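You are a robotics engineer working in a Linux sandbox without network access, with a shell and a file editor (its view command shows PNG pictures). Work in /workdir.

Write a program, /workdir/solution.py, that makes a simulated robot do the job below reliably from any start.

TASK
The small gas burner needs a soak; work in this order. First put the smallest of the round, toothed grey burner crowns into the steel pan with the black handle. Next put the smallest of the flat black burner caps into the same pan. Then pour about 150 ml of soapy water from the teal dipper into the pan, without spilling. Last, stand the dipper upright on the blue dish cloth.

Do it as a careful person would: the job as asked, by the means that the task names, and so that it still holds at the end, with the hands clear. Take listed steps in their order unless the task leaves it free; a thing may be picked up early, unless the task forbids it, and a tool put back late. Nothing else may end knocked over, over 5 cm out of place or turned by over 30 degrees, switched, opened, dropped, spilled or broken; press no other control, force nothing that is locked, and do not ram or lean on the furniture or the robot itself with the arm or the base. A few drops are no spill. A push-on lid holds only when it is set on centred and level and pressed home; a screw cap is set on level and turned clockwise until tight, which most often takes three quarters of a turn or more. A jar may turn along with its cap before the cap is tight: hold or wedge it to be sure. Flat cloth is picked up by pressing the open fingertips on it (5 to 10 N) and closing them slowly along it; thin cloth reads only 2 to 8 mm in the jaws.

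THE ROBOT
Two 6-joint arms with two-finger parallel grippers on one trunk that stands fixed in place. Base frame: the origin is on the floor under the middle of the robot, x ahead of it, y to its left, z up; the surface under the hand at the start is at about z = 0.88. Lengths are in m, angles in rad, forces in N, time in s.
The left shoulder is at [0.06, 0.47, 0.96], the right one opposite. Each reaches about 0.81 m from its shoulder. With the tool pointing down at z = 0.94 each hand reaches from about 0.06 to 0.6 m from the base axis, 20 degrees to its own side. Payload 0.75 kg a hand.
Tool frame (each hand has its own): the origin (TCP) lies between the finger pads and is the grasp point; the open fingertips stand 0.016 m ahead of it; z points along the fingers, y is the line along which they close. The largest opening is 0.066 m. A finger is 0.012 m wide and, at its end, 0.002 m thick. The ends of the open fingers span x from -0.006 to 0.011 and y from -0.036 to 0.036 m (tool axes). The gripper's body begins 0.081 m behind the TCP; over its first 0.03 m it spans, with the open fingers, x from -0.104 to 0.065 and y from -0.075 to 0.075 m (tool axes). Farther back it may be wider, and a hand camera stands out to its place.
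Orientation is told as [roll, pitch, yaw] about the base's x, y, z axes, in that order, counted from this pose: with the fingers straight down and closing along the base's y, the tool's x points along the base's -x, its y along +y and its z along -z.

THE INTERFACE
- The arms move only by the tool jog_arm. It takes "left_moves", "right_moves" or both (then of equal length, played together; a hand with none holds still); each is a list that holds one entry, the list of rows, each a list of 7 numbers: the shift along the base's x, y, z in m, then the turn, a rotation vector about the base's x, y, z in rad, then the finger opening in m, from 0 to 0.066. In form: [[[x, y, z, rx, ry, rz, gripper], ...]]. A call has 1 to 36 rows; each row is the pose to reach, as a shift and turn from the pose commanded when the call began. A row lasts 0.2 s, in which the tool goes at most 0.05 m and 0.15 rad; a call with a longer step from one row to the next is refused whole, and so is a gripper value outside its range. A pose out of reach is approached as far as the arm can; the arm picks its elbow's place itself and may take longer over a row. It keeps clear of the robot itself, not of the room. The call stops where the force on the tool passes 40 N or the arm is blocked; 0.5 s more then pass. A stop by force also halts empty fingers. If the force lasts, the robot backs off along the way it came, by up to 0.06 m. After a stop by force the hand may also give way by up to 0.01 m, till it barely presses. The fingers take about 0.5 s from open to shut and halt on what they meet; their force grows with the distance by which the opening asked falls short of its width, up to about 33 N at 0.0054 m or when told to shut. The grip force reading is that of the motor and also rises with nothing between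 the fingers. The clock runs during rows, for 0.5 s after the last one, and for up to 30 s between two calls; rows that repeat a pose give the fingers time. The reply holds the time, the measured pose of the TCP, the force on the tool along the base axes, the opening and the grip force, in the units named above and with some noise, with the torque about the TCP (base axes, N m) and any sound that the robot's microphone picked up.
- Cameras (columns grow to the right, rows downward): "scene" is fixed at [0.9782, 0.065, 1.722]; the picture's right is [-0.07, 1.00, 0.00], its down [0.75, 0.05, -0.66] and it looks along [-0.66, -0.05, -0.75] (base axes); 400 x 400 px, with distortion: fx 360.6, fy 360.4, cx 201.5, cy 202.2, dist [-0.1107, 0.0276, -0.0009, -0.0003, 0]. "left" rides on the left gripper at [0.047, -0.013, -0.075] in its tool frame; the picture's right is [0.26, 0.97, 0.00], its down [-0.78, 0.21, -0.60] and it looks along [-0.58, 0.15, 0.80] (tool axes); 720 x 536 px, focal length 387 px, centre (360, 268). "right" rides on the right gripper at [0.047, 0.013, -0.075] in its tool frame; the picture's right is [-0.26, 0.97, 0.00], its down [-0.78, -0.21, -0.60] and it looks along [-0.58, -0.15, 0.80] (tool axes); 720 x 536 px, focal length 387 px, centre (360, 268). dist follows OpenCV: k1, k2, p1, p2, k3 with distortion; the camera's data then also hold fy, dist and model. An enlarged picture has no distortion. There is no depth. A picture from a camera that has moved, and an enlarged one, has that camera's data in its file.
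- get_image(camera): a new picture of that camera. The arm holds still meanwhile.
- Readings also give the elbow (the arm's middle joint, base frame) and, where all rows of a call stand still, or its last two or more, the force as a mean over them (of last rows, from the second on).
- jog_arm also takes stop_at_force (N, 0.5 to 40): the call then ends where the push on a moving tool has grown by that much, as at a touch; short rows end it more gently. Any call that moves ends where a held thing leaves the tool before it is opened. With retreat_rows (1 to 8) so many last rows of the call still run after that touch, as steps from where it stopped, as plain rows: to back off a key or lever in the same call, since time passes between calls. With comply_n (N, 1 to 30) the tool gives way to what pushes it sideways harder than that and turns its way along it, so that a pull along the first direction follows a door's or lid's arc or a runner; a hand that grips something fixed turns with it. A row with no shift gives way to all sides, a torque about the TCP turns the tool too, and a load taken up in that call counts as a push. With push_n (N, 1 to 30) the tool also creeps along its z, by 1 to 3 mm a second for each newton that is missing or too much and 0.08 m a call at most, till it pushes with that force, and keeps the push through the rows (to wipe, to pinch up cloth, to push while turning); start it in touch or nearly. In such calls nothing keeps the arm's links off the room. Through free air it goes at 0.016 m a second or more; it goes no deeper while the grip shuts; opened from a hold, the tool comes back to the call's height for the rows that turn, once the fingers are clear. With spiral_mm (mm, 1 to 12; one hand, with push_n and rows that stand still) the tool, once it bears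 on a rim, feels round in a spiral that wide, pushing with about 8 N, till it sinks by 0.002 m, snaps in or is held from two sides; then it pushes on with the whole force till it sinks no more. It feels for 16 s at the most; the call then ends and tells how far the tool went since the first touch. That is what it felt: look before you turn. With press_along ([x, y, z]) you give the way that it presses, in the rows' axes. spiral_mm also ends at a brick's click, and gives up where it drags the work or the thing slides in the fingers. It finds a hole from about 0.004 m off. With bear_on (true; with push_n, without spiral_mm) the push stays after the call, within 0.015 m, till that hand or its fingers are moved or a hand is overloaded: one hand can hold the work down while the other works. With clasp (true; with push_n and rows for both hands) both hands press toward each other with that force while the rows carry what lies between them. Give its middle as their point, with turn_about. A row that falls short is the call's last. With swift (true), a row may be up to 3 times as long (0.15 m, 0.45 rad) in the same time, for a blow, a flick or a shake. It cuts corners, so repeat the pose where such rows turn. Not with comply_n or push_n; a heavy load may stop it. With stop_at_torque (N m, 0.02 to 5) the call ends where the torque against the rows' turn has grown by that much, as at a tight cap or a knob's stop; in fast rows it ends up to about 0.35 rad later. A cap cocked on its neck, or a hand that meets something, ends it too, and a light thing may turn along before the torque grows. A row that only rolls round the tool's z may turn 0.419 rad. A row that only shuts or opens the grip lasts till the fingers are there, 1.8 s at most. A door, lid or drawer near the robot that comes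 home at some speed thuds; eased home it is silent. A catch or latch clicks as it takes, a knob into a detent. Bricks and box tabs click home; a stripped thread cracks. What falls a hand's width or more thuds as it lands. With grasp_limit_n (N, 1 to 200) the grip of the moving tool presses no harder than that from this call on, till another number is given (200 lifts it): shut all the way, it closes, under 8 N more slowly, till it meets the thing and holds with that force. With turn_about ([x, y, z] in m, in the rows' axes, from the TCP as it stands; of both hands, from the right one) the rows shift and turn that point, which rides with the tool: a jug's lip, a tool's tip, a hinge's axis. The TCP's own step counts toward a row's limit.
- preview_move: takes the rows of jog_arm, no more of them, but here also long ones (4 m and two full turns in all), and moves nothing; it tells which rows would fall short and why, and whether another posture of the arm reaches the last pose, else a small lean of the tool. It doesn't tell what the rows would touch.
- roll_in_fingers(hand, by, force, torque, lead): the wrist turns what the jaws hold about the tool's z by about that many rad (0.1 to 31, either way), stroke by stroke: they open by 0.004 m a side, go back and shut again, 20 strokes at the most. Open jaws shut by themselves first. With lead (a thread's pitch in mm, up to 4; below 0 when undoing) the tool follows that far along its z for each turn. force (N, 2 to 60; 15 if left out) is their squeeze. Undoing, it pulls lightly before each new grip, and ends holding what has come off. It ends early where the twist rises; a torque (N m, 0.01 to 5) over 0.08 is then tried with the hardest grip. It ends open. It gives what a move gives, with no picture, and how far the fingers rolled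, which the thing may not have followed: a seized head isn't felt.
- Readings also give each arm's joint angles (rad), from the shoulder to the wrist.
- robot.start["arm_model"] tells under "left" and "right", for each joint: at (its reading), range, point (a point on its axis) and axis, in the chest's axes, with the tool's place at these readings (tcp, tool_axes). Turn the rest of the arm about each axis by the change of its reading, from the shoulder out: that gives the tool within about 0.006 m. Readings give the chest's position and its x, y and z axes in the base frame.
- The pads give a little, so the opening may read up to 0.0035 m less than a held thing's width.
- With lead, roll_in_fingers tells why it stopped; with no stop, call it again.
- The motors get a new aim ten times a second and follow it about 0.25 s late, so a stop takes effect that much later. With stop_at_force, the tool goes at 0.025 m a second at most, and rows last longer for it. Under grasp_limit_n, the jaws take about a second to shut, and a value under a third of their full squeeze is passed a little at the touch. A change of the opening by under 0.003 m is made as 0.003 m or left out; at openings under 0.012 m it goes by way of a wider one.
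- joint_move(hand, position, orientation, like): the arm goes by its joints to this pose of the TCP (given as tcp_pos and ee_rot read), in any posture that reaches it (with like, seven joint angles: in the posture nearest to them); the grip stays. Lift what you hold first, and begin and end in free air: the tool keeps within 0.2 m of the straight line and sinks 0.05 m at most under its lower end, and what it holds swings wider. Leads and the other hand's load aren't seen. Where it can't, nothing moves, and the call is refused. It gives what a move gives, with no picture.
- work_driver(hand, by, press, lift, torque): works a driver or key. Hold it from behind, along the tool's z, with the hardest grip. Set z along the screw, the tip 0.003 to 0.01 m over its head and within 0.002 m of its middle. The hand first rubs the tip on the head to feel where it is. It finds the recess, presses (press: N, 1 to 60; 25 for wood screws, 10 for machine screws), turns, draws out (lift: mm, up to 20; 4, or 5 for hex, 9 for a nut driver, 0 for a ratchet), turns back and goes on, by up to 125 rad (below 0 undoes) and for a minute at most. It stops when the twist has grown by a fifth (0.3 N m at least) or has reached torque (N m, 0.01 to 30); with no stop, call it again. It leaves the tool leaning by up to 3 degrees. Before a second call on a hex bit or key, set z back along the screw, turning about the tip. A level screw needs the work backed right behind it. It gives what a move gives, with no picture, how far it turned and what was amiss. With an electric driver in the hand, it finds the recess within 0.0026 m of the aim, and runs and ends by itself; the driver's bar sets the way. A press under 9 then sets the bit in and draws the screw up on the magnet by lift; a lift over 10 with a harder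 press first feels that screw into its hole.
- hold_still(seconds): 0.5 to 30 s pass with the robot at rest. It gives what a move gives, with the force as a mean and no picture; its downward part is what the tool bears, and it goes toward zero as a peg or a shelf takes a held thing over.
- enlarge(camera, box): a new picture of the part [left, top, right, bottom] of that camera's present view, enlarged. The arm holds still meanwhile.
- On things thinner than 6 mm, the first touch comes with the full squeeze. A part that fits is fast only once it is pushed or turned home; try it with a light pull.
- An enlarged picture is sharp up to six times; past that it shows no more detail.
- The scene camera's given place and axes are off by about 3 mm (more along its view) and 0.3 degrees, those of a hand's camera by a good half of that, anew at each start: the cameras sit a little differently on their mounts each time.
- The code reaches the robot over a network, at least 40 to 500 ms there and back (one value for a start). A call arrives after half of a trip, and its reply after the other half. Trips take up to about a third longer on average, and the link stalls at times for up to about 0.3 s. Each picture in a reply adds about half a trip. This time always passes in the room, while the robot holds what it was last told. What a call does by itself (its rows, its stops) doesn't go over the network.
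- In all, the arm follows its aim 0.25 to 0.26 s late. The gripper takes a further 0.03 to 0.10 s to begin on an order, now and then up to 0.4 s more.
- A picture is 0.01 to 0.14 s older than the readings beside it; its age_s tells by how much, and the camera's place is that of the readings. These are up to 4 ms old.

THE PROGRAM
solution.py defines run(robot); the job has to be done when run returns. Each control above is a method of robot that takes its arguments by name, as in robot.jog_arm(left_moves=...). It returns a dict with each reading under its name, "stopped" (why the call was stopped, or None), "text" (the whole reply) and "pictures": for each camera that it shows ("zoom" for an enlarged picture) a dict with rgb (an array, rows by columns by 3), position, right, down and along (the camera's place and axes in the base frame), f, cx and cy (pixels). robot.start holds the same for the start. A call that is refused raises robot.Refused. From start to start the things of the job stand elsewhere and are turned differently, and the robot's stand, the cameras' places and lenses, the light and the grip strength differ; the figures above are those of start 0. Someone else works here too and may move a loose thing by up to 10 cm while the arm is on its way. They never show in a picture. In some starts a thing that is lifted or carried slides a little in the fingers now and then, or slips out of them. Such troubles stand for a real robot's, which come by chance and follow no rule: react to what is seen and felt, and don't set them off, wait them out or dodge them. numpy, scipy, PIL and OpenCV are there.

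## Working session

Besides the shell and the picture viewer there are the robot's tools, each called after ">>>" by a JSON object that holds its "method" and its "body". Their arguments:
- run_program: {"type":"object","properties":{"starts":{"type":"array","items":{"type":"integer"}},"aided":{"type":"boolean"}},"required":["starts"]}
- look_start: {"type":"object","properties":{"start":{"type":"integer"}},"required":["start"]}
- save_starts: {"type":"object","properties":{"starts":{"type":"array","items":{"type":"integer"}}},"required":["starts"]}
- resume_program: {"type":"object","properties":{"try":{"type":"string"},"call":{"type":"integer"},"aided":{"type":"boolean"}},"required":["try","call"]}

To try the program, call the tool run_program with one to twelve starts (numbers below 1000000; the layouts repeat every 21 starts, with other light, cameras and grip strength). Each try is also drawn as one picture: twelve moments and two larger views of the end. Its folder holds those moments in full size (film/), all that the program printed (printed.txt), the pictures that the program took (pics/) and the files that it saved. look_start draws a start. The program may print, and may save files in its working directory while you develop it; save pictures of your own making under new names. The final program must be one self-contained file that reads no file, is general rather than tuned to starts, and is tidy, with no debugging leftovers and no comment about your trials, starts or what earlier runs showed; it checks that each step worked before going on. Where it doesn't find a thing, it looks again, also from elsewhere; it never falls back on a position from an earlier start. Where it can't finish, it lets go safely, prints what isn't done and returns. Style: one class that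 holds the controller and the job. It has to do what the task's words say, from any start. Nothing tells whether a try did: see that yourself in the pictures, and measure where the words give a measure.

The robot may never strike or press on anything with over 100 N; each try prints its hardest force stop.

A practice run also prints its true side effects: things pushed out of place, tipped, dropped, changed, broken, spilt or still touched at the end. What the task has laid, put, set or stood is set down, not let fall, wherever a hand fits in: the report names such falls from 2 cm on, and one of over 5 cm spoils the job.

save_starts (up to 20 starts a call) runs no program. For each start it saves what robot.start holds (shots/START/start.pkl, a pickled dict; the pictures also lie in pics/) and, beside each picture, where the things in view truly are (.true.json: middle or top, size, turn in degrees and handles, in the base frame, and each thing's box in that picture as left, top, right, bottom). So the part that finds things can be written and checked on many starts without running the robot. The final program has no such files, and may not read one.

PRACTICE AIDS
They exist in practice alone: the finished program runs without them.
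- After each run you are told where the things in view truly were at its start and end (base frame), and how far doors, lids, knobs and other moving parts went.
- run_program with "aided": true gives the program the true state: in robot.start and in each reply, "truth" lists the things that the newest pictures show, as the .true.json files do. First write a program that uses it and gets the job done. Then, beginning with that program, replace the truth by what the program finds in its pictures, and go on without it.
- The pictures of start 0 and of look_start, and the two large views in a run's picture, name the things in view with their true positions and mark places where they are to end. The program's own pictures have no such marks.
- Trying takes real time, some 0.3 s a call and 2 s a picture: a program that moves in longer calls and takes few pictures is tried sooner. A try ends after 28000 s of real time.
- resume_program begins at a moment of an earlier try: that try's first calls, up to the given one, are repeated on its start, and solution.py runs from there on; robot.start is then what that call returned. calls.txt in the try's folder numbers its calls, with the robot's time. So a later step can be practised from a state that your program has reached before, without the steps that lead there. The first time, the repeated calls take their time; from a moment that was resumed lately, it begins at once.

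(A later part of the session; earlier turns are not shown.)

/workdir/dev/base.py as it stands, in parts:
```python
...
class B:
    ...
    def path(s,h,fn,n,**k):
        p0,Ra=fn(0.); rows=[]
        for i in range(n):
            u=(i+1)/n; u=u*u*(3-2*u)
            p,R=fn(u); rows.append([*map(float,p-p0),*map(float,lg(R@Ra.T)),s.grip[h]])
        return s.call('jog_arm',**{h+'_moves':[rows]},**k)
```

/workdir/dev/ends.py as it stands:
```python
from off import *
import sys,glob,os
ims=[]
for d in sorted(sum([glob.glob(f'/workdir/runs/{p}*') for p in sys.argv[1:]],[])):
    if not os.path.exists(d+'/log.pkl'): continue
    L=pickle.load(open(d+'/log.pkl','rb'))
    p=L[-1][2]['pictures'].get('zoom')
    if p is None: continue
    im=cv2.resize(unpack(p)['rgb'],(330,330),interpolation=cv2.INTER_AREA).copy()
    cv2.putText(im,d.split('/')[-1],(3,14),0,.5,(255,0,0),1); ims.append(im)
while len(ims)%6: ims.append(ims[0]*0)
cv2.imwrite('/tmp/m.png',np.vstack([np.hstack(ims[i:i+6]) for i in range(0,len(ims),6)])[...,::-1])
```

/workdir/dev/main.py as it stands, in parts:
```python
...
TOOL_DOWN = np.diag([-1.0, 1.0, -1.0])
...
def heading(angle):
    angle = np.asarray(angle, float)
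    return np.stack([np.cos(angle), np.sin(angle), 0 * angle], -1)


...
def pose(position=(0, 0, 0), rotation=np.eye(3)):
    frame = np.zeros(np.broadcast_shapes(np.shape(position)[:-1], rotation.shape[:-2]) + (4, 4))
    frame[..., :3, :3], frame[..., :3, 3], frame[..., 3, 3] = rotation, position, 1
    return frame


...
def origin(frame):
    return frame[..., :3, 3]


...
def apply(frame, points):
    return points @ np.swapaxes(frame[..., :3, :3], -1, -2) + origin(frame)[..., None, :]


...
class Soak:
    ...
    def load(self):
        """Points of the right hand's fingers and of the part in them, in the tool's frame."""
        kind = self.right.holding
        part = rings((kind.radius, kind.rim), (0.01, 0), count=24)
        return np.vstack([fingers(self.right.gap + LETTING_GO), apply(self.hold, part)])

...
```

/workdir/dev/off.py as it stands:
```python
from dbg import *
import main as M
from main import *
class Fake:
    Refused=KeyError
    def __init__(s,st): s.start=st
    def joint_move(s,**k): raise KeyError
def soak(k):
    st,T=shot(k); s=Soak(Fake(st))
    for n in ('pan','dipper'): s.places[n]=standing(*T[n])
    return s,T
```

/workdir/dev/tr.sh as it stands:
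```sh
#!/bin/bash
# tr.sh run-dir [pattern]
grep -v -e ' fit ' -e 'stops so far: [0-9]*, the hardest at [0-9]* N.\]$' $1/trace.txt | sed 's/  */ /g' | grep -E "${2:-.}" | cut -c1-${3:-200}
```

```bash
cd /workdir/dev; cat > t33.py <<'E'
from off import *
import sys
np.set_printoptions(precision=1,suppress=True,linewidth=200)
r=sys.argv[1]; L=pickle.load(open(f'/workdir/runs/{r}/log.pkl','rb'))
def readpose(o,a): return pose(o[a+'_tcp_pos'],Rotation.from_euler('xyz',o[a+'_ee_rot']).as_matrix()@TOOL_DOWN)
pan=None; last=None
for n,(name,k,o) in enumerate(L[:int(sys.argv[3])+1]):
    T={x['name']:x for x in o.get('truth',[])}
    if 'milk pan' in T: p=T['milk pan']; pan=np.array(p['handles'][0])-.16*heading(np.radians(p['yaw'])); pan[2]=.88
    if 'right_tcp_pos' not in o: continue
    F=readpose(o,'right')
    if n>=int(sys.argv[2]):
        print(n,name,o['time_s'],'tcp-pan',(origin(F)-pan)*1e3,'F',o['right_force'],'gap',o['right_finger_gap'],'pan',pan[:2]*1e3,p['yaw'],[(m[13:],((np.array(x['centre'])-pan)*1e3).round().tolist(),x['tilt'],(apply(inv(F),np.array([x['centre']]))[0]*1e3).round(1).tolist()) for m,x in T.items() if 'small' in m],o['stopped'])
        if len(sys.argv)>4 and n==int(sys.argv[4]):
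            for i,row in enumerate(k['right_moves'][0]): d=(origin(last)+row[:3]-pan)*1e3; print('   row',i+1,d,round(norm(d[:2])))
    last=F
E
python t33.py 024_start57 39 45 44; python t33.py 024_start48 85 91 90; python t33.py 024_start55 50 95 | cut -c1-250
```

```text
39 jog_arm 68.3 tcp-pan [-132.  -135.2   21.8] F [2.8, 8.6, 8.7] gap 0.0464 pan [440.  40.] 0.0 [('crown', [-129.0, -142.0, 10.0], 1, [4.2, 1.1, 13.3]), ('cap', [-44.0, -232.0, 2.0], 0, [118.7, -26.7, 51.9])] None
40 jog_arm 70.3 tcp-pan [-133.2 -137.1   42.2] F [0.4, 1.4, -8.7] gap 0.0464 pan [440.  40.] 0.0 [('crown', [-130.0, -144.0, 30.0], 1, [4.1, 0.8, 13.7]), ('cap', [-44.0, -232.0, 2.0], 0, [111.8, -29.0, 72.4])] None
41 jog_arm 77.5 tcp-pan [-133.3 -136.4   52.6] F [0.1, 1.6, -7.2] gap 0.0464 pan [440.  40.] 0.0 [('crown', [-128.0, -144.0, 41.0], 24, [-2.8, -5.3, 13.6]), ('cap', [-44.0, -232.0, 2.0], 0, [-68.4, -90.8, 82.2])] None
42 jog_arm 83.6 tcp-pan [-107.7 -100.6   50.9] F [-11.1, -18.6, -2.3] gap 0.0463 pan [440.  40.] 0.0 [('crown', [-105.0, -110.0, 38.0], 21, [-7.6, 2.5, 14.1]), ('cap', [-44.0, -232.0, 2.0], 0, [-112.2, 78.9, 70.1])] None
44 jog_arm 87.0 tcp-pan [-34.7 -23.  118.9] F [12.2, 16.0, 7.2] gap 0.0 pan [440.  40.] 0.0 [('crown', [-213.0, -247.0, -868.0], 27, [-499.3, -157.1, 884.3]), ('cap', [-44.0, -232.0, 2.0], 0, [-223.5, 52.8, 68.4])] stopped in row 9 (right hand): the held thing left the tool; the commanded pose is now the measured one
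   row 1 [-107.3 -100.2   53.7] 147
   row 2 [-104.7  -96.3   61.5] 142
   row 3 [-101.6  -92.    74.4] 137
   row 4 [-98.1 -87.8  91.3] 132
   row 5 [-90.6 -78.9 107.9] 120
   row 6 [-77.9 -64.5 120.1] 101
   row 7 [-61.2 -47.  121.8] 77
   row 8 [-44.5 -31.6 122.3] 55
   row 9 [-28.6 -18.4 121.1] 34
   row 10 [-14.4  -8.  115. ] 16
   row 11 [-4.7 -2.  98.8] 5
   row 12 [ -3.1  -1.3 111.7] 3
   row 13 [ -2.9  -1.1 102.7] 3
   row 14 [-2.9 -1.1 99.4] 3
   row 15 [-2.9 -1.1 99.4] 3
   row 16 [-2.9 -1.1 99.4] 3
45 jog_arm 91.9 tcp-pan [   4.3 -288.6  256. ] F [19.7, 12.2, 11.3] gap 0.0 pan [440.  40.] 0.0 [('crown', [-219.0, -250.0, -870.0], 0, [123.9, -326.8, 1094.1]), ('cap', [-44.0, -232.0, 2.0], 0, [68.0, -47.8, 251.3])] None
85 jog_arm 168.5 tcp-pan [  42.3 -276.    16.5] F [-0.6, -1.6, 11.3] gap 0.0525 pan [440.   38.2] 1.0 [('crown', [7.0, 14.0, 15.0], 0, [168.1, 236.7, 30.9]), ('cap', [39.0, -270.0, 3.0], 0, [2.1, 4.3, 14.3])] None
86 jog_arm 170.3 tcp-pan [  42.2 -275.6   33.9] F [-2.7, -1.4, -8.7] gap 0.0525 pan [440.   38.2] 1.0 [('crown', [7.0, 14.0, 15.0], 0, [163.8, 237.6, 45.5]), ('cap', [39.0, -269.0, 20.0], 1, [2.2, 5.0, 14.6])] None
87 jog_arm 177.2 tcp-pan [  42.  -274.6   55.5] F [-0.2, 1.0, -5.5] gap 0.0525 pan [440.   38.2] 1.0 [('crown', [7.0, 14.0, 15.0], 0, [-276.8, 68.9, 68.5]), ('cap', [38.0, -267.0, 42.0], 24, [-6.2, 1.4, 14.6])] None
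88 jog_arm 183.2 tcp-pan [  52.9 -165.3   50.2] F [-9.0, -8.1, -0.7] gap 0.0525 pan [440.   38.2] 1.0 [('crown', [7.0, 14.0, 15.0], 0, [-50.7, -179.8, 23.1]), ('cap', [51.0, -159.0, 37.0], 7, [-3.5, -6.5, 12.7])] None
90 jog_arm 187.0 tcp-pan [  8.3  -3.  101.5] F [-12.7, -19.8, -8.1] gap 0.0 pan [440.   38.2] 1.0 [('crown', [-1.0, 21.0, 17.0], 29, [-45.3, -30.0, 69.6]), ('cap', [29.0, -18.0, 12.0], 11, [-38.4, 17.1, 83.1])] stopped in row 14 (right hand): the held thing left the tool; the commanded pose is now the measured one
   row 1 [  52.9 -164.    53.2] 172
   row 2 [  52.7 -160.3   61.5] 169
   row 3 [  51.6 -155.1   95.2] 164
   row 4 [  51.3 -147.3   90.8] 156
   row 5 [  49.5 -135.6  106.2] 144
   row 6 [  47.1 -114.8  114.2] 124
   row 7 [ 42.5 -93.5 114.5] 103
   row 8 [ 36.4 -71.6 115.3] 80
   row 9 [ 28.9 -49.9 116.9] 58
   row 10 [ 20.5 -29.3 118.5] 36
   row 11 [ 10.9 -12.2 113.1] 16
   row 12 [  7.1  -3.9 101.9] 8
   row 13 [  6.6  -4.7 113.6] 8
   row 14 [  6.6  -4.4 104.5] 8
   row 15 [  6.5  -4.4 101.3] 8
   row 16 [  6.5  -4.4 101.3] 8
   row 17 [  6.5  -4.4 101.3] 8
91 jog_arm 194.6 tcp-pan [  30.  -306.3  262.4] F [17.4, 12.4, 11.8] gap 0.0 pan [440.   38.2] 1.0 [('crown', [-1.0, 21.0, 17.0], 29, [-364.6, -1.8, 187.8]), ('cap', [29.0, -18.0, 12.0], 11, [-321.2, -17.7, 205.5])] None
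50 jog_arm 89.9 tcp-pan [-101.  -137.9   44.7] F [-0.2, -0.2, -10.1] gap 0.046 pan [440. -60.] 0.0 [('crown', [-104.0, -132.0, 36.0], 1, [4.2, 2.7, 9.7]), ('cap', [24.0, -227.0, 2.0], 0, [-157.8, 20.2, 8.4])] None
51 jog_arm 96.3 tcp-pan [ -72.6 -110.7   48.5] F [-10.9, -10.1, -1.6] gap 0.046 pan [440. -60.] 0.0 [('crown', [-77.0, -106.0, 39.0], 17, [1.1, -4.6, 10.4]), ('cap', [24.0, -227.0, 2.0], 0, [-40.1, 151.6, 20.9])] None
53 jog_arm 100.8 tcp-pan [ 8.1 -4.  57.1] F [3.5, 2.2, 6.0] gap 0.046 pan [440. -60.] 0.0 [('crown', [6.0, -1.0, 47.0], 3, [-0.0, -3.6, 10.1]), ('cap', [24.0, -227.0, 2.0], 0, [-201.5, 108.8, 23.8])] None
54 jog_arm 102.5 tcp-pan [ 6.9 -3.5 46.1] F [0.4, -1.4, 4.0] gap 0.046 pan [440. -60.] 0.0 [('crown', [4.0, -1.0, 36.0], 3, [-0.8, -4.0, 10.0]), ('cap', [24.0, -227.0, 2.0], 0, [-199.5, 110.5, 13.4])] None
55 jog_arm 104.0 tcp-pan [ 9.5 -1.2 48.4] F [-15.6, -17.5, -3.8] gap 0.046 pan [440. -60.] 0.0 [('crown', [7.0, 1.0, 38.0], 3, [-0.9, -3.6, 10.3]), ('cap', [24.0, -227.0, 2.0], 0, [-202.0, 110.8, 16.0])] None
56 jog_arm 105.5 tcp-pan [ 8.3 -3.  42.5] F [19.8, 19.5, 0.9] gap 0.046 pan [440. -60.] 0.0 [('crown', [6.0, -1.0, 32.0], 3, [-1.0, -3.4, 10.4]), ('cap', [24.0, -227.0, 2.0], 0, [-199.9, 109.5, 11.2])] None
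57 jog_arm 107.4 tcp-pan [ 8.9 -1.  30.2] F [2.9, 1.9, 6.9] gap 0.046 pan [440. -60.] 0.0 [('crown', [7.0, 1.0, 20.0], 3, [-0.8, -3.0, 10.1]), ('cap', [24.0, -227.0, 2.0], 0, [-200.5, 109.0, -3.5])] None
58 jog_arm 109.0 tcp-pan [ 7.4 -1.5 25.7] F [2.4, 3.0, 6.3] gap 0.046 pan [440. -60.] 0.0 [('crown', [5.0, 1.0, 15.0], 3, [-0.7, -3.6, 10.6]), ('cap', [24.0, -227.0, 2.0], 0, [-197.2, 112.8, -7.9])] None
59 jog_arm 110.9 tcp-pan [ 7.4  1.6 25.1] F [-1.0, -0.7, 2.1] gap 0.052 pan [440.4 -64.2] 4.0 [('crown', [5.0, 1.0, 15.0], 0, [-3.3, -2.7, 9.6]), ('cap', [24.0, -223.0, 2.0], 0, [-196.0, 112.6, -7.9])] None
60 jog_arm 115.2 tcp-pan [-11.2 -22.3 127.6] F [0.9, -0.3, -8.7] gap 0.052 pan [440.4 -64.2] 4.0 [('crown', [5.0, 0.0, 15.0], 0, [7.6, 0.3, 115.7]), ('cap', [24.0, -223.0, 2.0], 0, [-184.1, 115.5, 99.8])] None
61 jog_arm 116.9 tcp-pan [-11.4 -22.9 128.7] F [0.5, 0.5, -8.2] gap 0.066 pan [440.4 -64.2] 4.0 [('crown', [5.0, 0.0, 15.0], 0, [8.0, -0.1, 116.8]), ('cap', [24.0, -223.0, 2.0], 0, [-182.9, 116.4, 101.3])] None
62 jog_arm 123.4 tcp-pan [-27.8 -39.5 184. ] F [4.5, 5.4, -3.8] gap 0.066 pan [440.4 -64.2] 4.0 [('crown', [5.0, 0.0, 15.0], 0, [4.4, 27.2, 174.4]), ('cap', [24.0, -223.0, 2.0], 0, [-150.0, -135.3, 169.0])] None
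63 jog_arm 129.9 tcp-pan [-43.3 -60.3 191.3] F [16.5, 18.2, 8.6] gap 0.066 pan [440.4 -64.2] 4.0 [('crown', [5.0, 0.0, 15.0], 0, [-55.4, 13.7, 183.8]), ('cap', [24.0, -223.0, 2.0], 0, [99.2, -148.6, 186.5])] None
66 jog_arm 132.8 tcp-pan [-43.7 -60.5 191.5] F [13.6, 14.6, 5.4] gap 0.066 pan [440.4 -64.2] 4.0 [('crown', [5.0, 0.0, 15.0], 0, [-55.8, 13.6, 184.1]), ('cap', [24.0, -223.0, 2.0], 0, [98.9, -148.7, 186.8])] None
69 jog_arm 137.6 tcp-pan [  28.9 -225.5  125.7] F [23.8, 12.9, 5.0] gap 0.066 pan [440.4 -64.2] 4.0 [('crown', [5.0, 0.0, 15.0], 0, [-119.5, 211.5, 69.3]), ('cap', [24.0, -223.0, 2.0], 0, [-33.7, 10.3, 118.7])] None
70 jog_arm 139.1 tcp-pan [  30.3 -225.1  126.5] F [13.6, 7.7, 0.3] gap 0.066 pan [440.4 -64.2] 4.0 [('crown', [5.0, 0.0, 15.0], 0, [-117.2, 212.1, 71.7]), ('cap', [24.0, -223.0, 2.0], 0, [-30.9, 11.0, 120.3])] None
72 jog_arm 142.1 tcp-pan [  30.8 -225.7   78.3] F [2.8, 1.4, 5.9] gap 0.066 pan [440.4 -64.2] 4.0 [('crown', [5.0, 0.0, 15.0], 0, [-104.4, 210.1, 25.9]), ('cap', [24.0, -223.0, 2.0], 0, [-16.3, 9.8, 74.3])] None
73 jog_arm 143.7 tcp-pan [  30.2 -226.1   74.1] F [-1.8, -1.5, 2.0] gap 0.066 pan [440.4 -64.2] 4.0 [('crown', [5.0, 0.0, 15.0], 0, [-104.6, 209.8, 20.5]), ('cap', [24.0, -223.0, 2.0], 0, [-16.8, 9.5, 69.9])] None
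75 jog_arm 146.5 tcp-pan [  30.1 -226.    36.3] F [3.4, 0.1, 5.6] gap 0.066 pan [440.4 -64.2] 4.0 [('crown', [5.0, 0.0, 15.0], 0, [-94.0, 207.8, -15.6]), ('cap', [24.0, -223.0, 2.0], 0, [-6.0, 7.6, 33.7])] None
77 jog_arm 148.8 tcp-pan [  28.  -223.5   28.3] F [-1.6, -1.2, 3.7] gap 0.066 pan [440.4 -64.2] 4.0 [('crown', [5.0, 0.0, 15.0], 0, [-93.6, 203.6, -23.8]), ('cap', [24.0, -223.0, 2.0], 0, [-4.3, 4.1, 26.0])] None
78 jog_arm 150.3 tcp-pan [  28.9 -225.7   27.8] F [6.0, 3.8, -5.8] gap 0.066 pan [440.4 -64.2] 4.0 [('crown', [5.0, 0.0, 15.0], 0, [-92.4, 206.6, -23.7]), ('cap', [24.0, -223.0, 2.0], 0, [-4.4, 6.3, 25.4])] None
79 jog_arm 151.8 tcp-pan [  29.5 -225.    30.7] F [-0.8, -0.8, -7.4] gap 0.066 pan [440.4 -64.2] 4.0 [('crown', [5.0, 0.0, 15.0], 0, [-92.4, 206.4, -20.5]), ('cap', [24.0, -223.0, 2.0], 0, [-4.3, 6.2, 28.4])] None
80 jog_arm 153.7 tcp-pan [  29.8 -223.9   18.8] F [2.7, 0.7, 5.0] gap 0.066 pan [440.4 -64.2] 4.0 [('crown', [5.0, 0.0, 15.0], 0, [-89.3, 204.6, -32.0]), ('cap', [24.0, -223.0, 2.0], 0, [0.0, 5.0, 17.2])] None
81 jog_arm 155.6 tcp-pan [  29.8 -223.8   18.4] F [6.1, 1.8, 9.8] gap 0.0525 pan [440.4 -64.2] 4.0 [('crown', [5.0, 0.0, 15.0], 0, [-89.4, 204.3, -32.9]), ('cap', [24.0, -223.0, 2.0], 0, [0.2, 4.9, 16.9])] None
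82 jog_arm 157.5 tcp-pan [  29.3 -223.6   39.4] F [-0.4, -0.5, -9.5] gap 0.0525 pan [440.4 -64.2] 4.0 [('crown', [5.0, 0.0, 15.0], 0, [-94.4, 205.4, -13.8]), ('cap', [23.0, -223.0, 23.0], 1, [0.5, 5.0, 17.0])] None
83 jog_arm 163.3 tcp-pan [  29.7 -222.9   53.6] F [9.2, 3.5, -3.1] gap 0.0525 pan [440.4 -64.2] 4.0 [('crown', [5.0, 0.0, 15.0], 0, [-221.9, -51.6, 0.6]), ('cap', [24.0, -222.0, 38.0], 18, [-4.8, 1.2, 16.1])] None
84 jog_arm 168.0 tcp-pan [  36.7 -163.7   62.2] F [-18.5, -12.1, -5.1] gap 0.0525 pan [440.4 -64.2] 4.0 [('crown', [5.0, 0.0, 15.0], 0, [-26.3, -170.2, 21.5]), ('cap', [33.0, -163.0, 46.0], 20, [-2.8, -3.7, 16.1])] None
86 jog_arm 172.5 tcp-pan [14.8 -3.2 75.1] F [2.9, 2.6, 6.3] gap 0.0522 pan [440.4 -64.2] 4.0 [('crown', [5.0, 0.0, 15.0], 0, [-22.1, -9.8, 56.1]), ('cap', [15.0, -1.0, 60.0], 2, [-2.9, -3.2, 14.7])] None
87 jog_arm 174.4 tcp-pan [32.2  2.4 61.5] F [-19.5, -20.9, -6.2] gap 0.0522 pan [440.4 -64.2] 4.0 [('crown', [5.0, 0.0, 15.0], 0, [-36.6, -9.3, 38.8]), ('cap', [32.0, 4.0, 46.0], 2, [-3.5, -2.9, 15.0])] None
88 jog_arm 176.5 tcp-pan [30.9  6.  43.6] F [0.9, 2.2, 7.3] gap 0.0522 pan [441.9 -67.7] 6.0 [('crown', [3.0, 3.0, 15.0], 0, [-33.0, -6.8, 21.7]), ('cap', [31.0, 8.0, 28.0], 2, [-2.7, -2.4, 15.3])] None
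89 jog_arm 178.4 tcp-pan [28.7  5.5 40.9] F [-2.4, -0.8, 4.5] gap 0.058 pan [444.6 -67.9] 5.0 [('crown', [-1.0, -3.0, 17.0], 29, [-34.9, -1.9, 16.8]), ('cap', [33.0, 7.0, 16.0], 19, [-0.5, -1.3, 25.3])] None
90 jog_arm 182.8 tcp-pan [  9.8 -15.9 139.9] F [7.1, 7.3, -3.0] gap 0.0583 pan [444.6 -67.9] 5.0 [('crown', [-1.0, -3.0, 17.0], 29, [-32.8, -23.1, 117.3]), ('cap', [33.0, 7.0, 16.0], 19, [1.5, -22.6, 126.2])] None
91 jog_arm 184.7 tcp-pan [  9.6 -16.1 143.9] F [20.3, 21.7, 8.2] gap 0.066 pan [444.6 -67.9] 5.0 [('crown', [-1.0, -3.0, 17.0], 29, [-34.7, -23.2, 121.0]), ('cap', [33.0, 7.0, 16.0], 19, [-0.4, -22.7, 130.1])] None
92 jog_arm 190.7 tcp-pan [-15.9 -34.3 184.1] F [11.7, 12.8, 4.2] gap 0.066 pan [444.6 -67.9] 5.0 [('crown', [-1.0, -3.0, 17.0], 29, [-29.9, -4.7, 168.0]), ('cap', [33.0, 7.0, 16.0], 19, [-18.4, -37.5, 175.0])] None
93 jog_arm 196.6 tcp-pan [-50.  -62.1 190.7] F [9.9, 11.8, 4.0] gap 0.066 pan [444.6 -67.9] 5.0 [('crown', [-1.0, -3.0, 17.0], 29, [-56.1, 12.1, 181.1]), ('cap', [33.0, 7.0, 16.0], 19, [-86.0, -6.1, 186.6])] None
```

```bash
cd /workdir/dev; cat > t34.py <<'E'
from off import *
import sys,glob,os
np.set_printoptions(precision=1,suppress=True,linewidth=200)
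def readpose(o,a): return pose(o[a+'_tcp_pos'],Rotation.from_euler('xyz',o[a+'_ee_rot']).as_matrix()@TOOL_DOWN)
for d in sorted(sum([glob.glob(f'/workdir/runs/{p}*') for p in sys.argv[1:]],[])):
    if not os.path.exists(d+'/log.pkl'): continue
    L=pickle.load(open(d+'/log.pkl','rb')); out=[]; cur=None
    for n,(name,k,o) in enumerate(L):
        if name!='jog_arm' or 'right_moves' not in k: continue
        held=o['right_grip_force']>10 and o['right_finger_gap']>.03; F=readpose(o,'right')
        if held:
            nm='cap' if o['right_finger_gap']>.05 else 'crown'
            t=[x for x in o.get('truth',[]) if x['name']=='small burner '+nm]
            if cur is None: cur=[nm]
            if t: cur.append(round(apply(inv(F),np.array([t[0]['centre']]))[0,2]*1e3))
        elif cur:
            lost=k['right_moves'][0][-1][6]<.01
            out.append(f"{cur[0]} {' '.join(map(str,cur[1:]))}"+(f' LOST(z{(F[2,3]-.88)*1e3:.0f})' if lost else '')); cur=None
    if out: print(d[-11:],' | '.join(out))
E
python t34.py 01 02 | cut -c1-260
```

```text
011_start42 crown 13 12 9 8 9 9 9 9 8 9 | cap 15 15 16 15 15 17 17 16 17 16 16 16
011_start43 crown 4 5 8 6 7 6 7 7 6 | cap 11 11 9 9 8 8 7 8 8
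015_start44 crown 6 7 6 6 6 6 6 6 6 5 | cap 12 12 10 10 10 10 10 10 10 10 10 10 10 10 10 10 10 11 10 11 13 11 10 10 10 10 9 10 11 11 10 12 10 9 10 10 10 10 10 10 10 10 10 10 10 11 10 10 11 10 10 11 10 10 10 10 10 10 10 12 12
015_start45 crown 13 13 13 13 13 13 14 13 | cap 14 14 15 15 15 15 15 15 15
015_start46 crown 13 13 14 14 13 14 13 14 14 14 13 13 13 14 13 13 | cap 13 13 14 14 14 14 13 13 13 14 13 13 13 13
015_start47 crown 11 11 12 11 12 11 12 11 11 | cap 14 14 15 16 15 16 16 16 16
017_start37 crown 9 10 13 17 21 22 22 22 22 22 | cap 16 15 16 15 16 16 17 16
017_start40 crown 22 22 25 25 25 25 25 25 26 25 | cap 17 17 16 LOST(z168) | cap 24 24 14 13 13 14 13 13 13 13 13 13 23 25
017_start42 crown 17 17 17 18 18 18 18 18 18 19 18 18 18 | cap 15 15 14 10 10 10 10 10 10 11 10 11
017_start44 crown 9 9 9 10 10 10 10 9 9 10 9 9 | cap 12 12 12 10 10 10 10 10 11 11
017_start46 crown 15 16 15 16 15 16 16 15 15 | cap 14 14 13 14 14 14 14 14
017_start48 crown 9 9 10 10 10 11 10 11 11 10 10 | cap 14 14 13 10 9 9 10 10 9 10 10 10 10
020_start40 crown 22 22 19 13 9 9 10 10 9 9 9 | cap 16 16 22 21 21 22 22 22 22 22
020_start49 crown 12 12 15 14 15 16 15 15 15 | cap 14 14 14 13 13 13 13 13 13 13 12
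020_start50 crown 18 18 14 9 9 8 8 8 | cap 14 14 14 15 15 14 15 15
020_start51 crown 14 14 15 15 16 16 16 15 16 | cap 15 14 14 14 13 13 13 13 13
020_start52 crown 13 12 11 11 11 10 11 11 11 10 11 | cap 13 13 13 13 14 14 13 14 16 16 16
020_start53 crown 13 14 18 18 18 17 17 17 18 18 | cap 14 14 11 11 11 11 11
020_start54 crown 12 13 14 14 13 14 14 14 13 14 | cap 14 14 14 13 14 13 14 14 14 14
020_start55 crown 14 13 9 9 9 8 9 9 9 | cap 14 13 15 16 16 16 16 LOST(z80)
021_start40 crown 24 23 23 24 23 24 23 24 23 24 23 24 23 24 22 24 24 24 | cap 17 17 16 17 16 17 16 17 17 17 17 17 17 17 17 17 17 17
021_start50 crown 17 16 16 17 17 17 16 18 17 17 16 17 16 17 16 17 17 17 | cap 14 14 14 14 13 14 13 14 14 13 13 14 13 14 13 14 13 14
021_start52 crown 15 14 14 14 14 14 15 15 14 14 14 15 15 15 14 15 15 14 | cap 13 LOST(z101)
021_start55 cap 14 12 13 14 13 13 13 13 13 13 13 14 13 13 LOST(z122)
022_start40 crown 23 23 23 26 26 26 26 26 | cap 16 17 17 LOST(z33) | cap 15 16 16 15 11 11 10 10 10 10 11
022_start48 crown 10 9 10 10 8 9 8 9 9 9 9 | cap 13 14 13 LOST(z38) | cap 14 13 13 12 10 10 10 LOST(z47)
022_start51 crown 14 14 14 15 16 16 16 16 16 16 16 | cap 14 14 14 14 14 14
022_start52 crown 14 LOST(z49) | crown 11 LOST(z47) | crown 13 12 12 13 13 13 13 | cap 13 13 14 13 13 14 14
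022_start55 crown 13 16 15 12 12 12 11 | cap 13 13 LOST(z47) | cap 13 13 14 LOST(z75)
022_start57 crown 13 13 LOST(z50) | crown 13 LOST(z44) | crown 15 15 15 13 12 11 11 11 12 11 11 | cap 13 12 13 13 15 14 15 15
024_start40 crown 19 19 19 17 18 17 17 17 18 | cap 22 22 22 25 25 24
024_start48 crown 15 15 15 13 10 10 10 10 | cap 14 15 15 13 LOST(z102)
024_start51 crown 14 15 14 15 14 15 | cap 15 15 15 16 15 15
024_start52 crown 13 13 14 14 19 20 19 19 19 19 17 | cap 14 13 14 13 13 13 13 13 13
024_start55 crown 10 10 10 10 10 10 10 10 11 | cap 17 17 16 16 15 15 15
024_start57 crown 13 14 14 14 LOST(z119)
```

```bash
cd /workdir; tail -3 runs/017_start40/calls.txt | cut -c1-200; cat runs/017_start40/printed.txt | head; cp solution.py /tmp/solution_keep.py; printf 'def run(robot):\n    robot.hold_still(seconds=0.5)\n' > solution.py; dev/tr.sh runs/017_start40 'slipped|held thing' 200
```

```text
131 261.0 s jog_arm
132 265.8 s jog_arm
133 265.9 s enlarge
Trying again: the cap slipped out of the hand.
Trying again: the pan is not where it was.
Trying again: the pan is not where it was.
Trying again: the pan is not where it was.
Trying again: the pan is not where it was.
Gave up, as the pan is not where it was; 0 ml were poured. Not done: put the cap into the pan, pour the water, stand the dipper on the cloth.
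 >> 74 stopped in row 23 (right hand): the held thing left the tool; the commanded pose is now the measured one ['stopped in row 23 (right hand): the held thing left the tool; the commanded pose is no
 [73-74 t149] travel(right, <[ 0.4464 -0.0373 1.0278] y5 l21.5>) !! the cap slipped out of the hand
 [72-74 t149] set_in_pan(cap) !! the cap slipped out of the hand
[56-74 t149] put_in_pan(cap) !! the cap slipped out of the hand
```

>>> {"method": "resume_program", "body": {"try": "017_start40", "call": 132, "aided": true}}

```text
start 40: the program ran to its end; ended at 267 s after 1 calls; force stops 0; side effects: cap small was dropped, not set down; small burner cap was let fall 13 cm into its place; picture: runs/025_start40/film.png
truly, at the start (base frame, m): small burner crown middle [0.375, -0.166, 0.89], turned -5.0 degrees; milk pan middle [0.515, -0.014, 0.929], turned 0.0 degrees; small burner cap middle [0.491, -0.159, 0.882], turned 55.0 degrees; water dipper middle [0.341, 0.243, 0.925], turned -105.0 degrees; dish cloth middle [0.628, 0.163, 0.881], its own corners [[0.521, 0.259, 0.881], [0.529, 0.063, 0.881], [0.728, 0.07, 0.881], [0.72, 0.267, 0.881]], 100% lying open
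truly, at the end (base frame, m): small burner crown middle [0.428, 0.022, 0.895], turned -45.0 degrees; milk pan middle [0.515, -0.013, 0.929], turned 0.0 degrees; small burner cap middle [0.487, -0.098, 0.882], turned -132.0 degrees; water dipper middle [0.341, 0.243, 0.925], turned -105.0 degrees; dish cloth middle [0.628, 0.163, 0.881], its own corners [[0.521, 0.259, 0.881], [0.529, 0.063, 0.881], [0.728, 0.07, 0.881], [0.72, 0.267, 0.881]], 100% lying open; top drawer middle [0.467, 0.425, 0.756], slid to 0.0 (shut 0.0, open 0.475); wok burner ring middle [0.615, -0.478, 0.883], turned -90.0 degrees
truly, parts that move: top drawer slides from 0 (shut) to 475 (open) mm: 0 at the start, 0 to 0 on the way, 0 at the end; cleaning cupboard door turns from 0 (shut) to 108 (open) degrees: 0 at the start, 0 to 0 on the way, 0 at the end
```

```bash
cd /workdir; cat dev/main.py dev/harness.py > solution.py; wc -l solution.py; python dev/t33.py 017_start40 70 133 2>/dev/null | cut -c1-230 | awk 'NR<=8 || NR>28'
```

```text
1269 solution.py
70 jog_arm 133.4 tcp-pan [  52.2 -154.8   18.8] F [-3.8, -2.4, 5.2] gap 0.0526 pan [440. -10.] 0.0 [('crown', [-12.0, 32.0, 15.0], 0, [195.9, -17.4, 18.7]), ('cap', [52.0, -149.0, 2.0], 0, [4.5, 2.1, 17.1])] None
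71 jog_arm 136.4 tcp-pan [  52.6 -155.5  107.3] F [-23.5, -15.6, -9.3] gap 0.0526 pan [440. -10.] 0.0 [('crown', [-12.0, 32.0, 15.0], 0, [190.8, -8.3, 106.7]), ('cap', [53.0, -149.0, 91.0], 0, [5.0, 3.0, 16.6])] None
73 jog_arm 143.5 tcp-pan [  42.1 -117.9  167.2] F [11.9, 9.8, 4.9] gap 0.0526 pan [440. -10.] 0.0 [('crown', [-12.0, 32.0, 15.0], 0, [41.7, 147.2, 158.6]), ('cap', [43.0, -112.0, 152.0], 7, [-0.7, 4.8, 15.6])] None
74 jog_arm 148.8 tcp-pan [ 23.6 -77.7 168.1] F [-3.7, -1.9, -0.9] gap 0.0 pan [440. -10.] 0.0 [('crown', [-12.0, 32.0, 15.0], 0, [-102.7, 59.9, 150.3]), ('cap', [47.0, -89.0, 2.0], 180, [17.2, -0.3, 167.2])] stopped in row 23 (rig
75 jog_arm 150.8 tcp-pan [ 24.2 -77.7 161.6] F [11.1, 11.1, 7.8] gap 0.0655 pan [440. -10.] 0.0 [('crown', [-12.0, 32.0, 15.0], 0, [-104.1, 58.8, 143.4]), ('cap', [47.0, -89.0, 2.0], 180, [15.6, -1.8, 160.9])] None
76 jog_arm 154.4 tcp-pan [-49.4 -67.5 184.6] F [19.6, 22.0, 12.7] gap 0.0655 pan [440. -10.] 0.0 [('crown', [-12.0, 32.0, 15.0], 0, [-84.6, 22.7, 180.0]), ('cap', [47.0, -89.0, 2.0], 180, [-28.9, -100.5, 179.4])] None
79 jog_arm 160.7 tcp-pan [ -8.5 -83.8 192.7] F [9.0, 8.3, 0.7] gap 0.0655 pan [440. -10.] 0.0 [('crown', [-12.0, 32.0, 15.0], 0, [-68.6, -19.3, 199.8]), ('cap', [47.0, -89.0, 2.0], 180, [65.8, -12.2, 187.1])] None
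82 jog_arm 167.0 tcp-pan [-41.6 -56.5 195.4] F [17.7, 18.9, 9.5] gap 0.0655 pan [440. -10.] 0.0 [('crown', [-12.0, 32.0, 15.0], 0, [-43.9, 22.2, 197.1]), ('cap', [47.0, -89.0, 2.0], 180, [12.0, -100.8, 189.8])] None
113 jog_arm 227.5 tcp-pan [ -3.5 -33.9 155.6] F [19.5, 25.5, 7.6] gap 0.0526 pan [440. -10.] 0.0 [('crown', [-12.0, 32.0, 15.0], 0, [-44.0, -61.9, 135.7]), ('cap', [7.0, -26.0, 145.0], 138, [7.5, -6.6, 13.6])] None
116 jog_arm 230.0 tcp-pan [ -2.7 -35.1 156.6] F [19.3, 25.3, 9.3] gap 0.0526 pan [440. -10.] 0.0 [('crown', [-12.0, 32.0, 15.0], 0, [-45.3, -63.9, 136.1]), ('cap', [7.0, -27.0, 146.0], 137, [6.8, -6.9, 13.4])] None
117 jog_arm 231.4 tcp-pan [ -3.  -34.4 156.9] F [9.5, 14.7, 2.3] gap 0.0526 pan [440. -10.] 0.0 [('crown', [-12.0, 32.0, 15.0], 0, [-44.7, -63.0, 136.6]), ('cap', [7.0, -26.0, 147.0], 137, [7.3, -7.1, 12.8])] None
120 jog_arm 234.0 tcp-pan [ -2.8 -34.9 154.6] F [20.3, 27.6, 9.3] gap 0.0526 pan [440. -10.] 0.0 [('crown', [-12.0, 32.0, 15.0], 0, [-43.4, -63.7, 134.6]), ('cap', [7.0, -27.0, 144.0], 138, [7.0, -6.6, 13.4])] None
121 jog_arm 235.4 tcp-pan [ -2.  -34.6 154.9] F [14.8, 19.7, 5.2] gap 0.0526 pan [440. -10.] 0.0 [('crown', [-12.0, 32.0, 15.0], 0, [-45.6, -62.8, 134.5]), ('cap', [8.0, -26.0, 145.0], 137, [7.3, -7.3, 12.9])] None
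124 jog_arm 238.1 tcp-pan [  0.4 -34.5 157.1] F [20.9, 27.1, 9.9] gap 0.0526 pan [440. -10.] 0.0 [('crown', [-12.0, 32.0, 15.0], 0, [-48.6, -64.1, 135.2]), ('cap', [10.0, -26.0, 147.0], 137, [6.8, -7.3, 12.9])] None
125 jog_arm 239.4 tcp-pan [ -3.  -35.  155.9] F [20.9, 25.4, 8.5] gap 0.0526 pan [440. -10.] 0.0 [('crown', [-12.0, 32.0, 15.0], 0, [-44.9, -62.4, 136.1]), ('cap', [7.0, -27.0, 146.0], 137, [7.2, -6.7, 12.8])] None
127 jog_arm 247.4 tcp-pan [ 47.  -98.7  83. ] F [24.9, 16.1, 2.7] gap 0.0526 pan [440. -10.] 0.0 [('crown', [-12.0, 32.0, 15.0], 0, [-98.9, 23.0, 121.9]), ('cap', [45.0, -93.0, 60.0], 179, [4.2, -0.3, 23.4])] None
128 jog_arm 250.8 tcp-pan [ 50.3 -93.8  26.1] F [7.3, 3.3, 7.7] gap 0.0526 pan [440. -10.] 0.0 [('crown', [-12.0, 32.0, 15.0], 0, [-118.7, 28.5, 70.3]), ('cap', [47.0, -88.0, 2.0], 180, [4.6, 0.5, 24.6])] None
129 jog_arm 252.6 tcp-pan [ 49.9 -93.9  26.4] F [10.7, 5.9, 11.8] gap 0.0647 pan [440. -10.] 0.0 [('crown', [-12.0, 32.0, 15.0], 0, [-117.7, 27.9, 72.0]), ('cap', [47.0, -88.0, 2.0], 180, [5.0, -0.0, 24.8])] None
130 jog_arm 256.2 tcp-pan [  60.8 -130.8  119.3] F [2.2, 2.3, -6.6] gap 0.0655 pan [440. -10.] 0.0 [('crown', [-12.0, 32.0, 15.0], 0, [-113.6, 23.6, 170.9]), ('cap', [47.0, -88.0, 2.0], 180, [10.0, -2.4, 125.2])] None
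131 jog_arm 261.0 tcp-pan [   3.7 -304.3  271.8] F [19.6, 5.6, 9.4] gap 0.0655 pan [440. -10.] 0.0 [('crown', [-12.0, 32.0, 15.0], 0, [-216.7, 138.6, 336.4]), ('cap', [47.0, -88.0, 2.0], 180, [-144.8, 27.0, 315.8])] None
132 jog_arm 265.8 tcp-pan [-182.8 -455.   258.1] F [9.2, 1.6, 6.4] gap 0.0655 pan [440. -10.] 0.0 [('crown', [-12.0, 32.0, 15.0], 0, [-185.3, 465.3, 273.0]), ('cap', [47.0, -88.0, 2.0], 180, [-242.0, 343.6, 276.5])] None
```

```bash
cd /workdir/dev; python t33.py 017_start40 70 133 | cut -c1-260 | awk 'NR<=7 || NR>24'
```

```text
70 jog_arm 133.4 tcp-pan [  52.2 -154.8   18.8] F [-3.8, -2.4, 5.2] gap 0.0526 pan [440. -10.] 0.0 [('crown', [-12.0, 32.0, 15.0], 0, [195.9, -17.4, 18.7]), ('cap', [52.0, -149.0, 2.0], 0, [4.5, 2.1, 17.1])] None
71 jog_arm 136.4 tcp-pan [  52.6 -155.5  107.3] F [-23.5, -15.6, -9.3] gap 0.0526 pan [440. -10.] 0.0 [('crown', [-12.0, 32.0, 15.0], 0, [190.8, -8.3, 106.7]), ('cap', [53.0, -149.0, 91.0], 0, [5.0, 3.0, 16.6])] None
73 jog_arm 143.5 tcp-pan [  42.1 -117.9  167.2] F [11.9, 9.8, 4.9] gap 0.0526 pan [440. -10.] 0.0 [('crown', [-12.0, 32.0, 15.0], 0, [41.7, 147.2, 158.6]), ('cap', [43.0, -112.0, 152.0], 7, [-0.7, 4.8, 15.6])] None
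74 jog_arm 148.8 tcp-pan [ 23.6 -77.7 168.1] F [-3.7, -1.9, -0.9] gap 0.0 pan [440. -10.] 0.0 [('crown', [-12.0, 32.0, 15.0], 0, [-102.7, 59.9, 150.3]), ('cap', [47.0, -89.0, 2.0], 180, [17.2, -0.3, 167.2])] stopped in row 23 (right hand): the held thing left 
75 jog_arm 150.8 tcp-pan [ 24.2 -77.7 161.6] F [11.1, 11.1, 7.8] gap 0.0655 pan [440. -10.] 0.0 [('crown', [-12.0, 32.0, 15.0], 0, [-104.1, 58.8, 143.4]), ('cap', [47.0, -89.0, 2.0], 180, [15.6, -1.8, 160.9])] None
76 jog_arm 154.4 tcp-pan [-49.4 -67.5 184.6] F [19.6, 22.0, 12.7] gap 0.0655 pan [440. -10.] 0.0 [('crown', [-12.0, 32.0, 15.0], 0, [-84.6, 22.7, 180.0]), ('cap', [47.0, -89.0, 2.0], 180, [-28.9, -100.5, 179.4])] None
79 jog_arm 160.7 tcp-pan [ -8.5 -83.8 192.7] F [9.0, 8.3, 0.7] gap 0.0655 pan [440. -10.] 0.0 [('crown', [-12.0, 32.0, 15.0], 0, [-68.6, -19.3, 199.8]), ('cap', [47.0, -89.0, 2.0], 180, [65.8, -12.2, 187.1])] None
106 jog_arm 214.1 tcp-pan [ 49.  -96.1 110.7] F [-23.8, -14.4, -8.1] gap 0.0526 pan [440. -10.] 0.0 [('crown', [-12.0, 32.0, 15.0], 0, [-85.2, 20.7, 147.0]), ('cap', [48.0, -90.0, 87.0], 179, [4.5, -1.8, 24.0])] None
108 jog_arm 221.9 tcp-pan [ -3.2 -32.1 158.8] F [21.2, 26.4, 10.1] gap 0.0526 pan [440. -10.] 0.0 [('crown', [-12.0, 32.0, 15.0], 0, [-41.6, -61.3, 139.2]), ('cap', [7.0, -24.0, 148.0], 139, [7.6, -6.8, 13.5])] None
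109 jog_arm 223.3 tcp-pan [ -3.1 -34.3 155.1] F [21.0, 26.4, 9.3] gap 0.0526 pan [440. -10.] 0.0 [('crown', [-12.0, 32.0, 15.0], 0, [-43.8, -61.8, 135.5]), ('cap', [7.0, -26.0, 145.0], 138, [7.4, -7.0, 13.0])] None
112 jog_arm 226.1 tcp-pan [ -2.  -33.8 155.2] F [20.8, 27.2, 9.8] gap 0.0526 pan [440. -10.] 0.0 [('crown', [-12.0, 32.0, 15.0], 0, [-45.5, -63.0, 134.3]), ('cap', [8.0, -26.0, 145.0], 137, [7.1, -6.5, 13.1])] None
113 jog_arm 227.5 tcp-pan [ -3.5 -33.9 155.6] F [19.5, 25.5, 7.6] gap 0.0526 pan [440. -10.] 0.0 [('crown', [-12.0, 32.0, 15.0], 0, [-44.0, -61.9, 135.7]), ('cap', [7.0, -26.0, 145.0], 138, [7.5, -6.6, 13.6])] None
116 jog_arm 230.0 tcp-pan [ -2.7 -35.1 156.6] F [19.3, 25.3, 9.3] gap 0.0526 pan [440. -10.] 0.0 [('crown', [-12.0, 32.0, 15.0], 0, [-45.3, -63.9, 136.1]), ('cap', [7.0, -27.0, 146.0], 137, [6.8, -6.9, 13.4])] None
117 jog_arm 231.4 tcp-pan [ -3.  -34.4 156.9] F [9.5, 14.7, 2.3] gap 0.0526 pan [440. -10.] 0.0 [('crown', [-12.0, 32.0, 15.0], 0, [-44.7, -63.0, 136.6]), ('cap', [7.0, -26.0, 147.0], 137, [7.3, -7.1, 12.8])] None
120 jog_arm 234.0 tcp-pan [ -2.8 -34.9 154.6] F [20.3, 27.6, 9.3] gap 0.0526 pan [440. -10.] 0.0 [('crown', [-12.0, 32.0, 15.0], 0, [-43.4, -63.7, 134.6]), ('cap', [7.0, -27.0, 144.0], 138, [7.0, -6.6, 13.4])] None
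121 jog_arm 235.4 tcp-pan [ -2.  -34.6 154.9] F [14.8, 19.7, 5.2] gap 0.0526 pan [440. -10.] 0.0 [('crown', [-12.0, 32.0, 15.0], 0, [-45.6, -62.8, 134.5]), ('cap', [8.0, -26.0, 145.0], 137, [7.3, -7.3, 12.9])] None
124 jog_arm 238.1 tcp-pan [  0.4 -34.5 157.1] F [20.9, 27.1, 9.9] gap 0.0526 pan [440. -10.] 0.0 [('crown', [-12.0, 32.0, 15.0], 0, [-48.6, -64.1, 135.2]), ('cap', [10.0, -26.0, 147.0], 137, [6.8, -7.3, 12.9])] None
125 jog_arm 239.4 tcp-pan [ -3.  -35.  155.9] F [20.9, 25.4, 8.5] gap 0.0526 pan [440. -10.] 0.0 [('crown', [-12.0, 32.0, 15.0], 0, [-44.9, -62.4, 136.1]), ('cap', [7.0, -27.0, 146.0], 137, [7.2, -6.7, 12.8])] None
127 jog_arm 247.4 tcp-pan [ 47.  -98.7  83. ] F [24.9, 16.1, 2.7] gap 0.0526 pan [440. -10.] 0.0 [('crown', [-12.0, 32.0, 15.0], 0, [-98.9, 23.0, 121.9]), ('cap', [45.0, -93.0, 60.0], 179, [4.2, -0.3, 23.4])] None
128 jog_arm 250.8 tcp-pan [ 50.3 -93.8  26.1] F [7.3, 3.3, 7.7] gap 0.0526 pan [440. -10.] 0.0 [('crown', [-12.0, 32.0, 15.0], 0, [-118.7, 28.5, 70.3]), ('cap', [47.0, -88.0, 2.0], 180, [4.6, 0.5, 24.6])] None
129 jog_arm 252.6 tcp-pan [ 49.9 -93.9  26.4] F [10.7, 5.9, 11.8] gap 0.0647 pan [440. -10.] 0.0 [('crown', [-12.0, 32.0, 15.0], 0, [-117.7, 27.9, 72.0]), ('cap', [47.0, -88.0, 2.0], 180, [5.0, -0.0, 24.8])] None
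130 jog_arm 256.2 tcp-pan [  60.8 -130.8  119.3] F [2.2, 2.3, -6.6] gap 0.0655 pan [440. -10.] 0.0 [('crown', [-12.0, 32.0, 15.0], 0, [-113.6, 23.6, 170.9]), ('cap', [47.0, -88.0, 2.0], 180, [10.0, -2.4, 125.2])] None
131 jog_arm 261.0 tcp-pan [   3.7 -304.3  271.8] F [19.6, 5.6, 9.4] gap 0.0655 pan [440. -10.] 0.0 [('crown', [-12.0, 32.0, 15.0], 0, [-216.7, 138.6, 336.4]), ('cap', [47.0, -88.0, 2.0], 180, [-144.8, 27.0, 315.8])] None
132 jog_arm 265.8 tcp-pan [-182.8 -455.   258.1] F [9.2, 1.6, 6.4] gap 0.0655 pan [440. -10.] 0.0 [('crown', [-12.0, 32.0, 15.0], 0, [-185.3, 465.3, 273.0]), ('cap', [47.0, -88.0, 2.0], 180, [-242.0, 343.6, 276.5])] None
```

```bash
cd /workdir; dev/tr.sh runs/024_start57 'True|!!|plan_pinch' 200 | tail -22; cd dev; python t22.py 024 | cut -c1-330; python ends.py 024; for r in 51 52 40 48; do ./tr.sh ../runs/024_start$r 'gauge|tip\(' 200; done
```

```text
 [107-143 t259] pick(crown) !! the crown is nowhere to be seen
[96-143 t259] put_in_pan(crown) !! the crown is nowhere to be seen
 [147-147 t270 c0.4] sight(right, pan) -> True err [-4.4 -0.7 0.3] yaw 0.1 dq [-0.4 0.5 -0.4 0.8 0.9 -1. ] T [-0.6 -2.8 0.8] m [-1.3 0.2 0. ]
 [150-150 t277 c0.4] sight(right, pan) -> True err [ 0.1 1.4 -0.6] yaw -2.6 dq [-0.4 0.5 -0.4 0.9 0.9 -1.1] T [-0.5 -3.1 0.7] m [-1.4 0.3 -0. ]
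 [154-154 t289 c0.4] sight(right, pan) -> True err [-4.1 0.4 0.6] yaw -3.3 dq [-0.4 0.5 -0.4 0.9 0.9 -1.2] T [-0.4 -3. 0.8] m [-1.4 0.3 -0. ]
 [157-157 t292 c0.1] look_for(pan, [0.4359 0.0404 0.8806], 0.02) -> True err [-1.5 0.2 0. ] yaw 1.1
 [158-192 t342] find(crown) !! the crown is nowhere to be seen
 [156-192 t342] pick(crown) !! the crown is nowhere to be seen
[145-192 t342] put_in_pan(crown) !! the crown is nowhere to be seen
 [196-196 t353 c0.5] sight(right, pan) -> True err [-3.4 -0.2 0.2] yaw -1.2 dq [-0.4 0.5 -0.4 0.9 0.8 -1.3] T [-0.5 -3. 0.9] m [-1.4 0.3 -0. ]
 [199-199 t360 c0.4] sight(right, pan) -> True err [-0.1 1. -0.4] yaw -2.1 dq [-0.4 0.5 -0.4 0.9 0.8 -1.3] T [-0.4 -3.2 0.9] m [-1.5 0.3 -0. ]
 [203-203 t372 c0.4] sight(right, pan) -> True err [-3. 0.9 0.6] yaw -3.4 dq [-0.4 0.5 -0.4 0.9 0.8 -1.4] T [-0.4 -3.2 0.9] m [-1.5 0.3 -0.1]
 [206-206 t375 c0.1] look_for(pan, [0.437 0.0409 0.8806], 0.02) -> True err [-1.5 0.2 -0. ] yaw 0.9
 [224-224 t383 c0.2] look_for(crown, [ 0.671 -0.155 0.895], 0.023) -> True err [452.7 59.3 880. ] yaw -0.2
 [225-224 t383] plan_pinch(crown) !! the hand cannot get at the crown
 [205-224 t383] pick(crown) !! the hand cannot get at the crown
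[194-224 t383] put_in_pan(crown) !! the hand cannot get at the crown
 [226-226 t392 c0.1] look_for(pan, [0.4385 0.0402 0.88 ], 0.02) -> True err [-0.7 0.6 0. ] yaw -0.5
 [227-227 t392 c0.1] look_for(crown, [ 0.6737 -0.1507 0.88 ], 0.02) -> True err [451. 59.9 880. ] yaw 0.1
 [228-227 t392] plan_pinch(crown) !! the hand cannot get at the crown
 [225-227 t392] pick(crown) !! the hand cannot get at the crown
[225-227 t392] put_in_pan(crown) !! the hand cannot get at the crown
024_start40 crown@49[1, 2, 15, -105, 0] crown@78[0, 3, 17, -109, 29] cap@78[-7, 34, 17, 28, 21] POUR@125 | cap seen till +86, end +86
024_start48 crown@66[7, 14, 15, 62, 0] crown@93[-1, 21, 17, 67, 29] cap@93[29, -18, 12, 2, 11] POUR@132 | cap seen till +51, end +51
024_start51 crown@46[3, 2, 15, 98, 0] crown@105[3, 6, 17, 96, 28] cap@105[-3, 34, 18, 107, 23] POUR@152 | cap seen till +58, end +58
024_start52 crown@52[3, 1, 15, -56, 0] crown@53[1, 2, 15, -59, 0] crown@83[1, 0, 17, -60, 29] cap@83[-20, 28, 16, -110, 19] POUR@129 | cap seen till +83, end +83
024_start55 crown@59[5, 1, 15, -148, 0] crown@89[-1, -3, 17, -139, 29] cap@89[33, 7, 16, 118, 19] crown@136[-1, 0, 17, -139, 29] cap@136[33, 10, 16, 118, 19] crown@145[-1, -3, 17, -139, 29] cap@145[33, 7, 16, 118, 19] POUR@199 | cap seen till +23, end +23
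 [146-147 t269 c0.1] gauge() -> 560.9 poured 0 held_back -291
 [148-158 t300 c0.6] tip(0.5236, 0.3073, 0.5248) -> None tipped 30.11
 [162-163 t304 c0.1] gauge() -> 420.4 poured 140 held_back 104
 [122-123 t262 c0.1] gauge() -> 567.5 poured 0 held_back -284
 [124-134 t294 c0.6] tip(0.5236, 0.3012, 0.5188) -> None tipped 28.97
 [138-139 t299 c0.1] gauge() -> 454.6 poured 113 held_back 117
 [140-149 t327 c0.6] tip(0.5236, 0.4256, 0.5396) -> None tipped 31.50
 [153-154 t332 c0.1] gauge() -> 409 poured 158 held_back 119
 [119-120 t253 c0.1] gauge() -> 559.6 poured 0 held_back -292
 [121-131 t285 c0.7] tip(0.5236, 0.3085, 0.526) -> None tipped 29.79
 [135-136 t289 c0.1] gauge() -> 426.2 poured 133 held_back 104
 [137-146 t316 c0.7] tip(0.5236, 0.4399, 0.535) -> None tipped 30.11
 [150-151 t321 c0.1] gauge() -> 410.8 poured 149 held_back 95
 [126-127 t284 c0.1] gauge() -> 560.8 poured 0 held_back -291
 [128-138 t315 c0.6] tip(0.3491, 0.3075, 0.5249) -> None tipped 29.97
 [142-143 t320 c0.1] gauge() -> 419.7 poured 141 held_back 101
```

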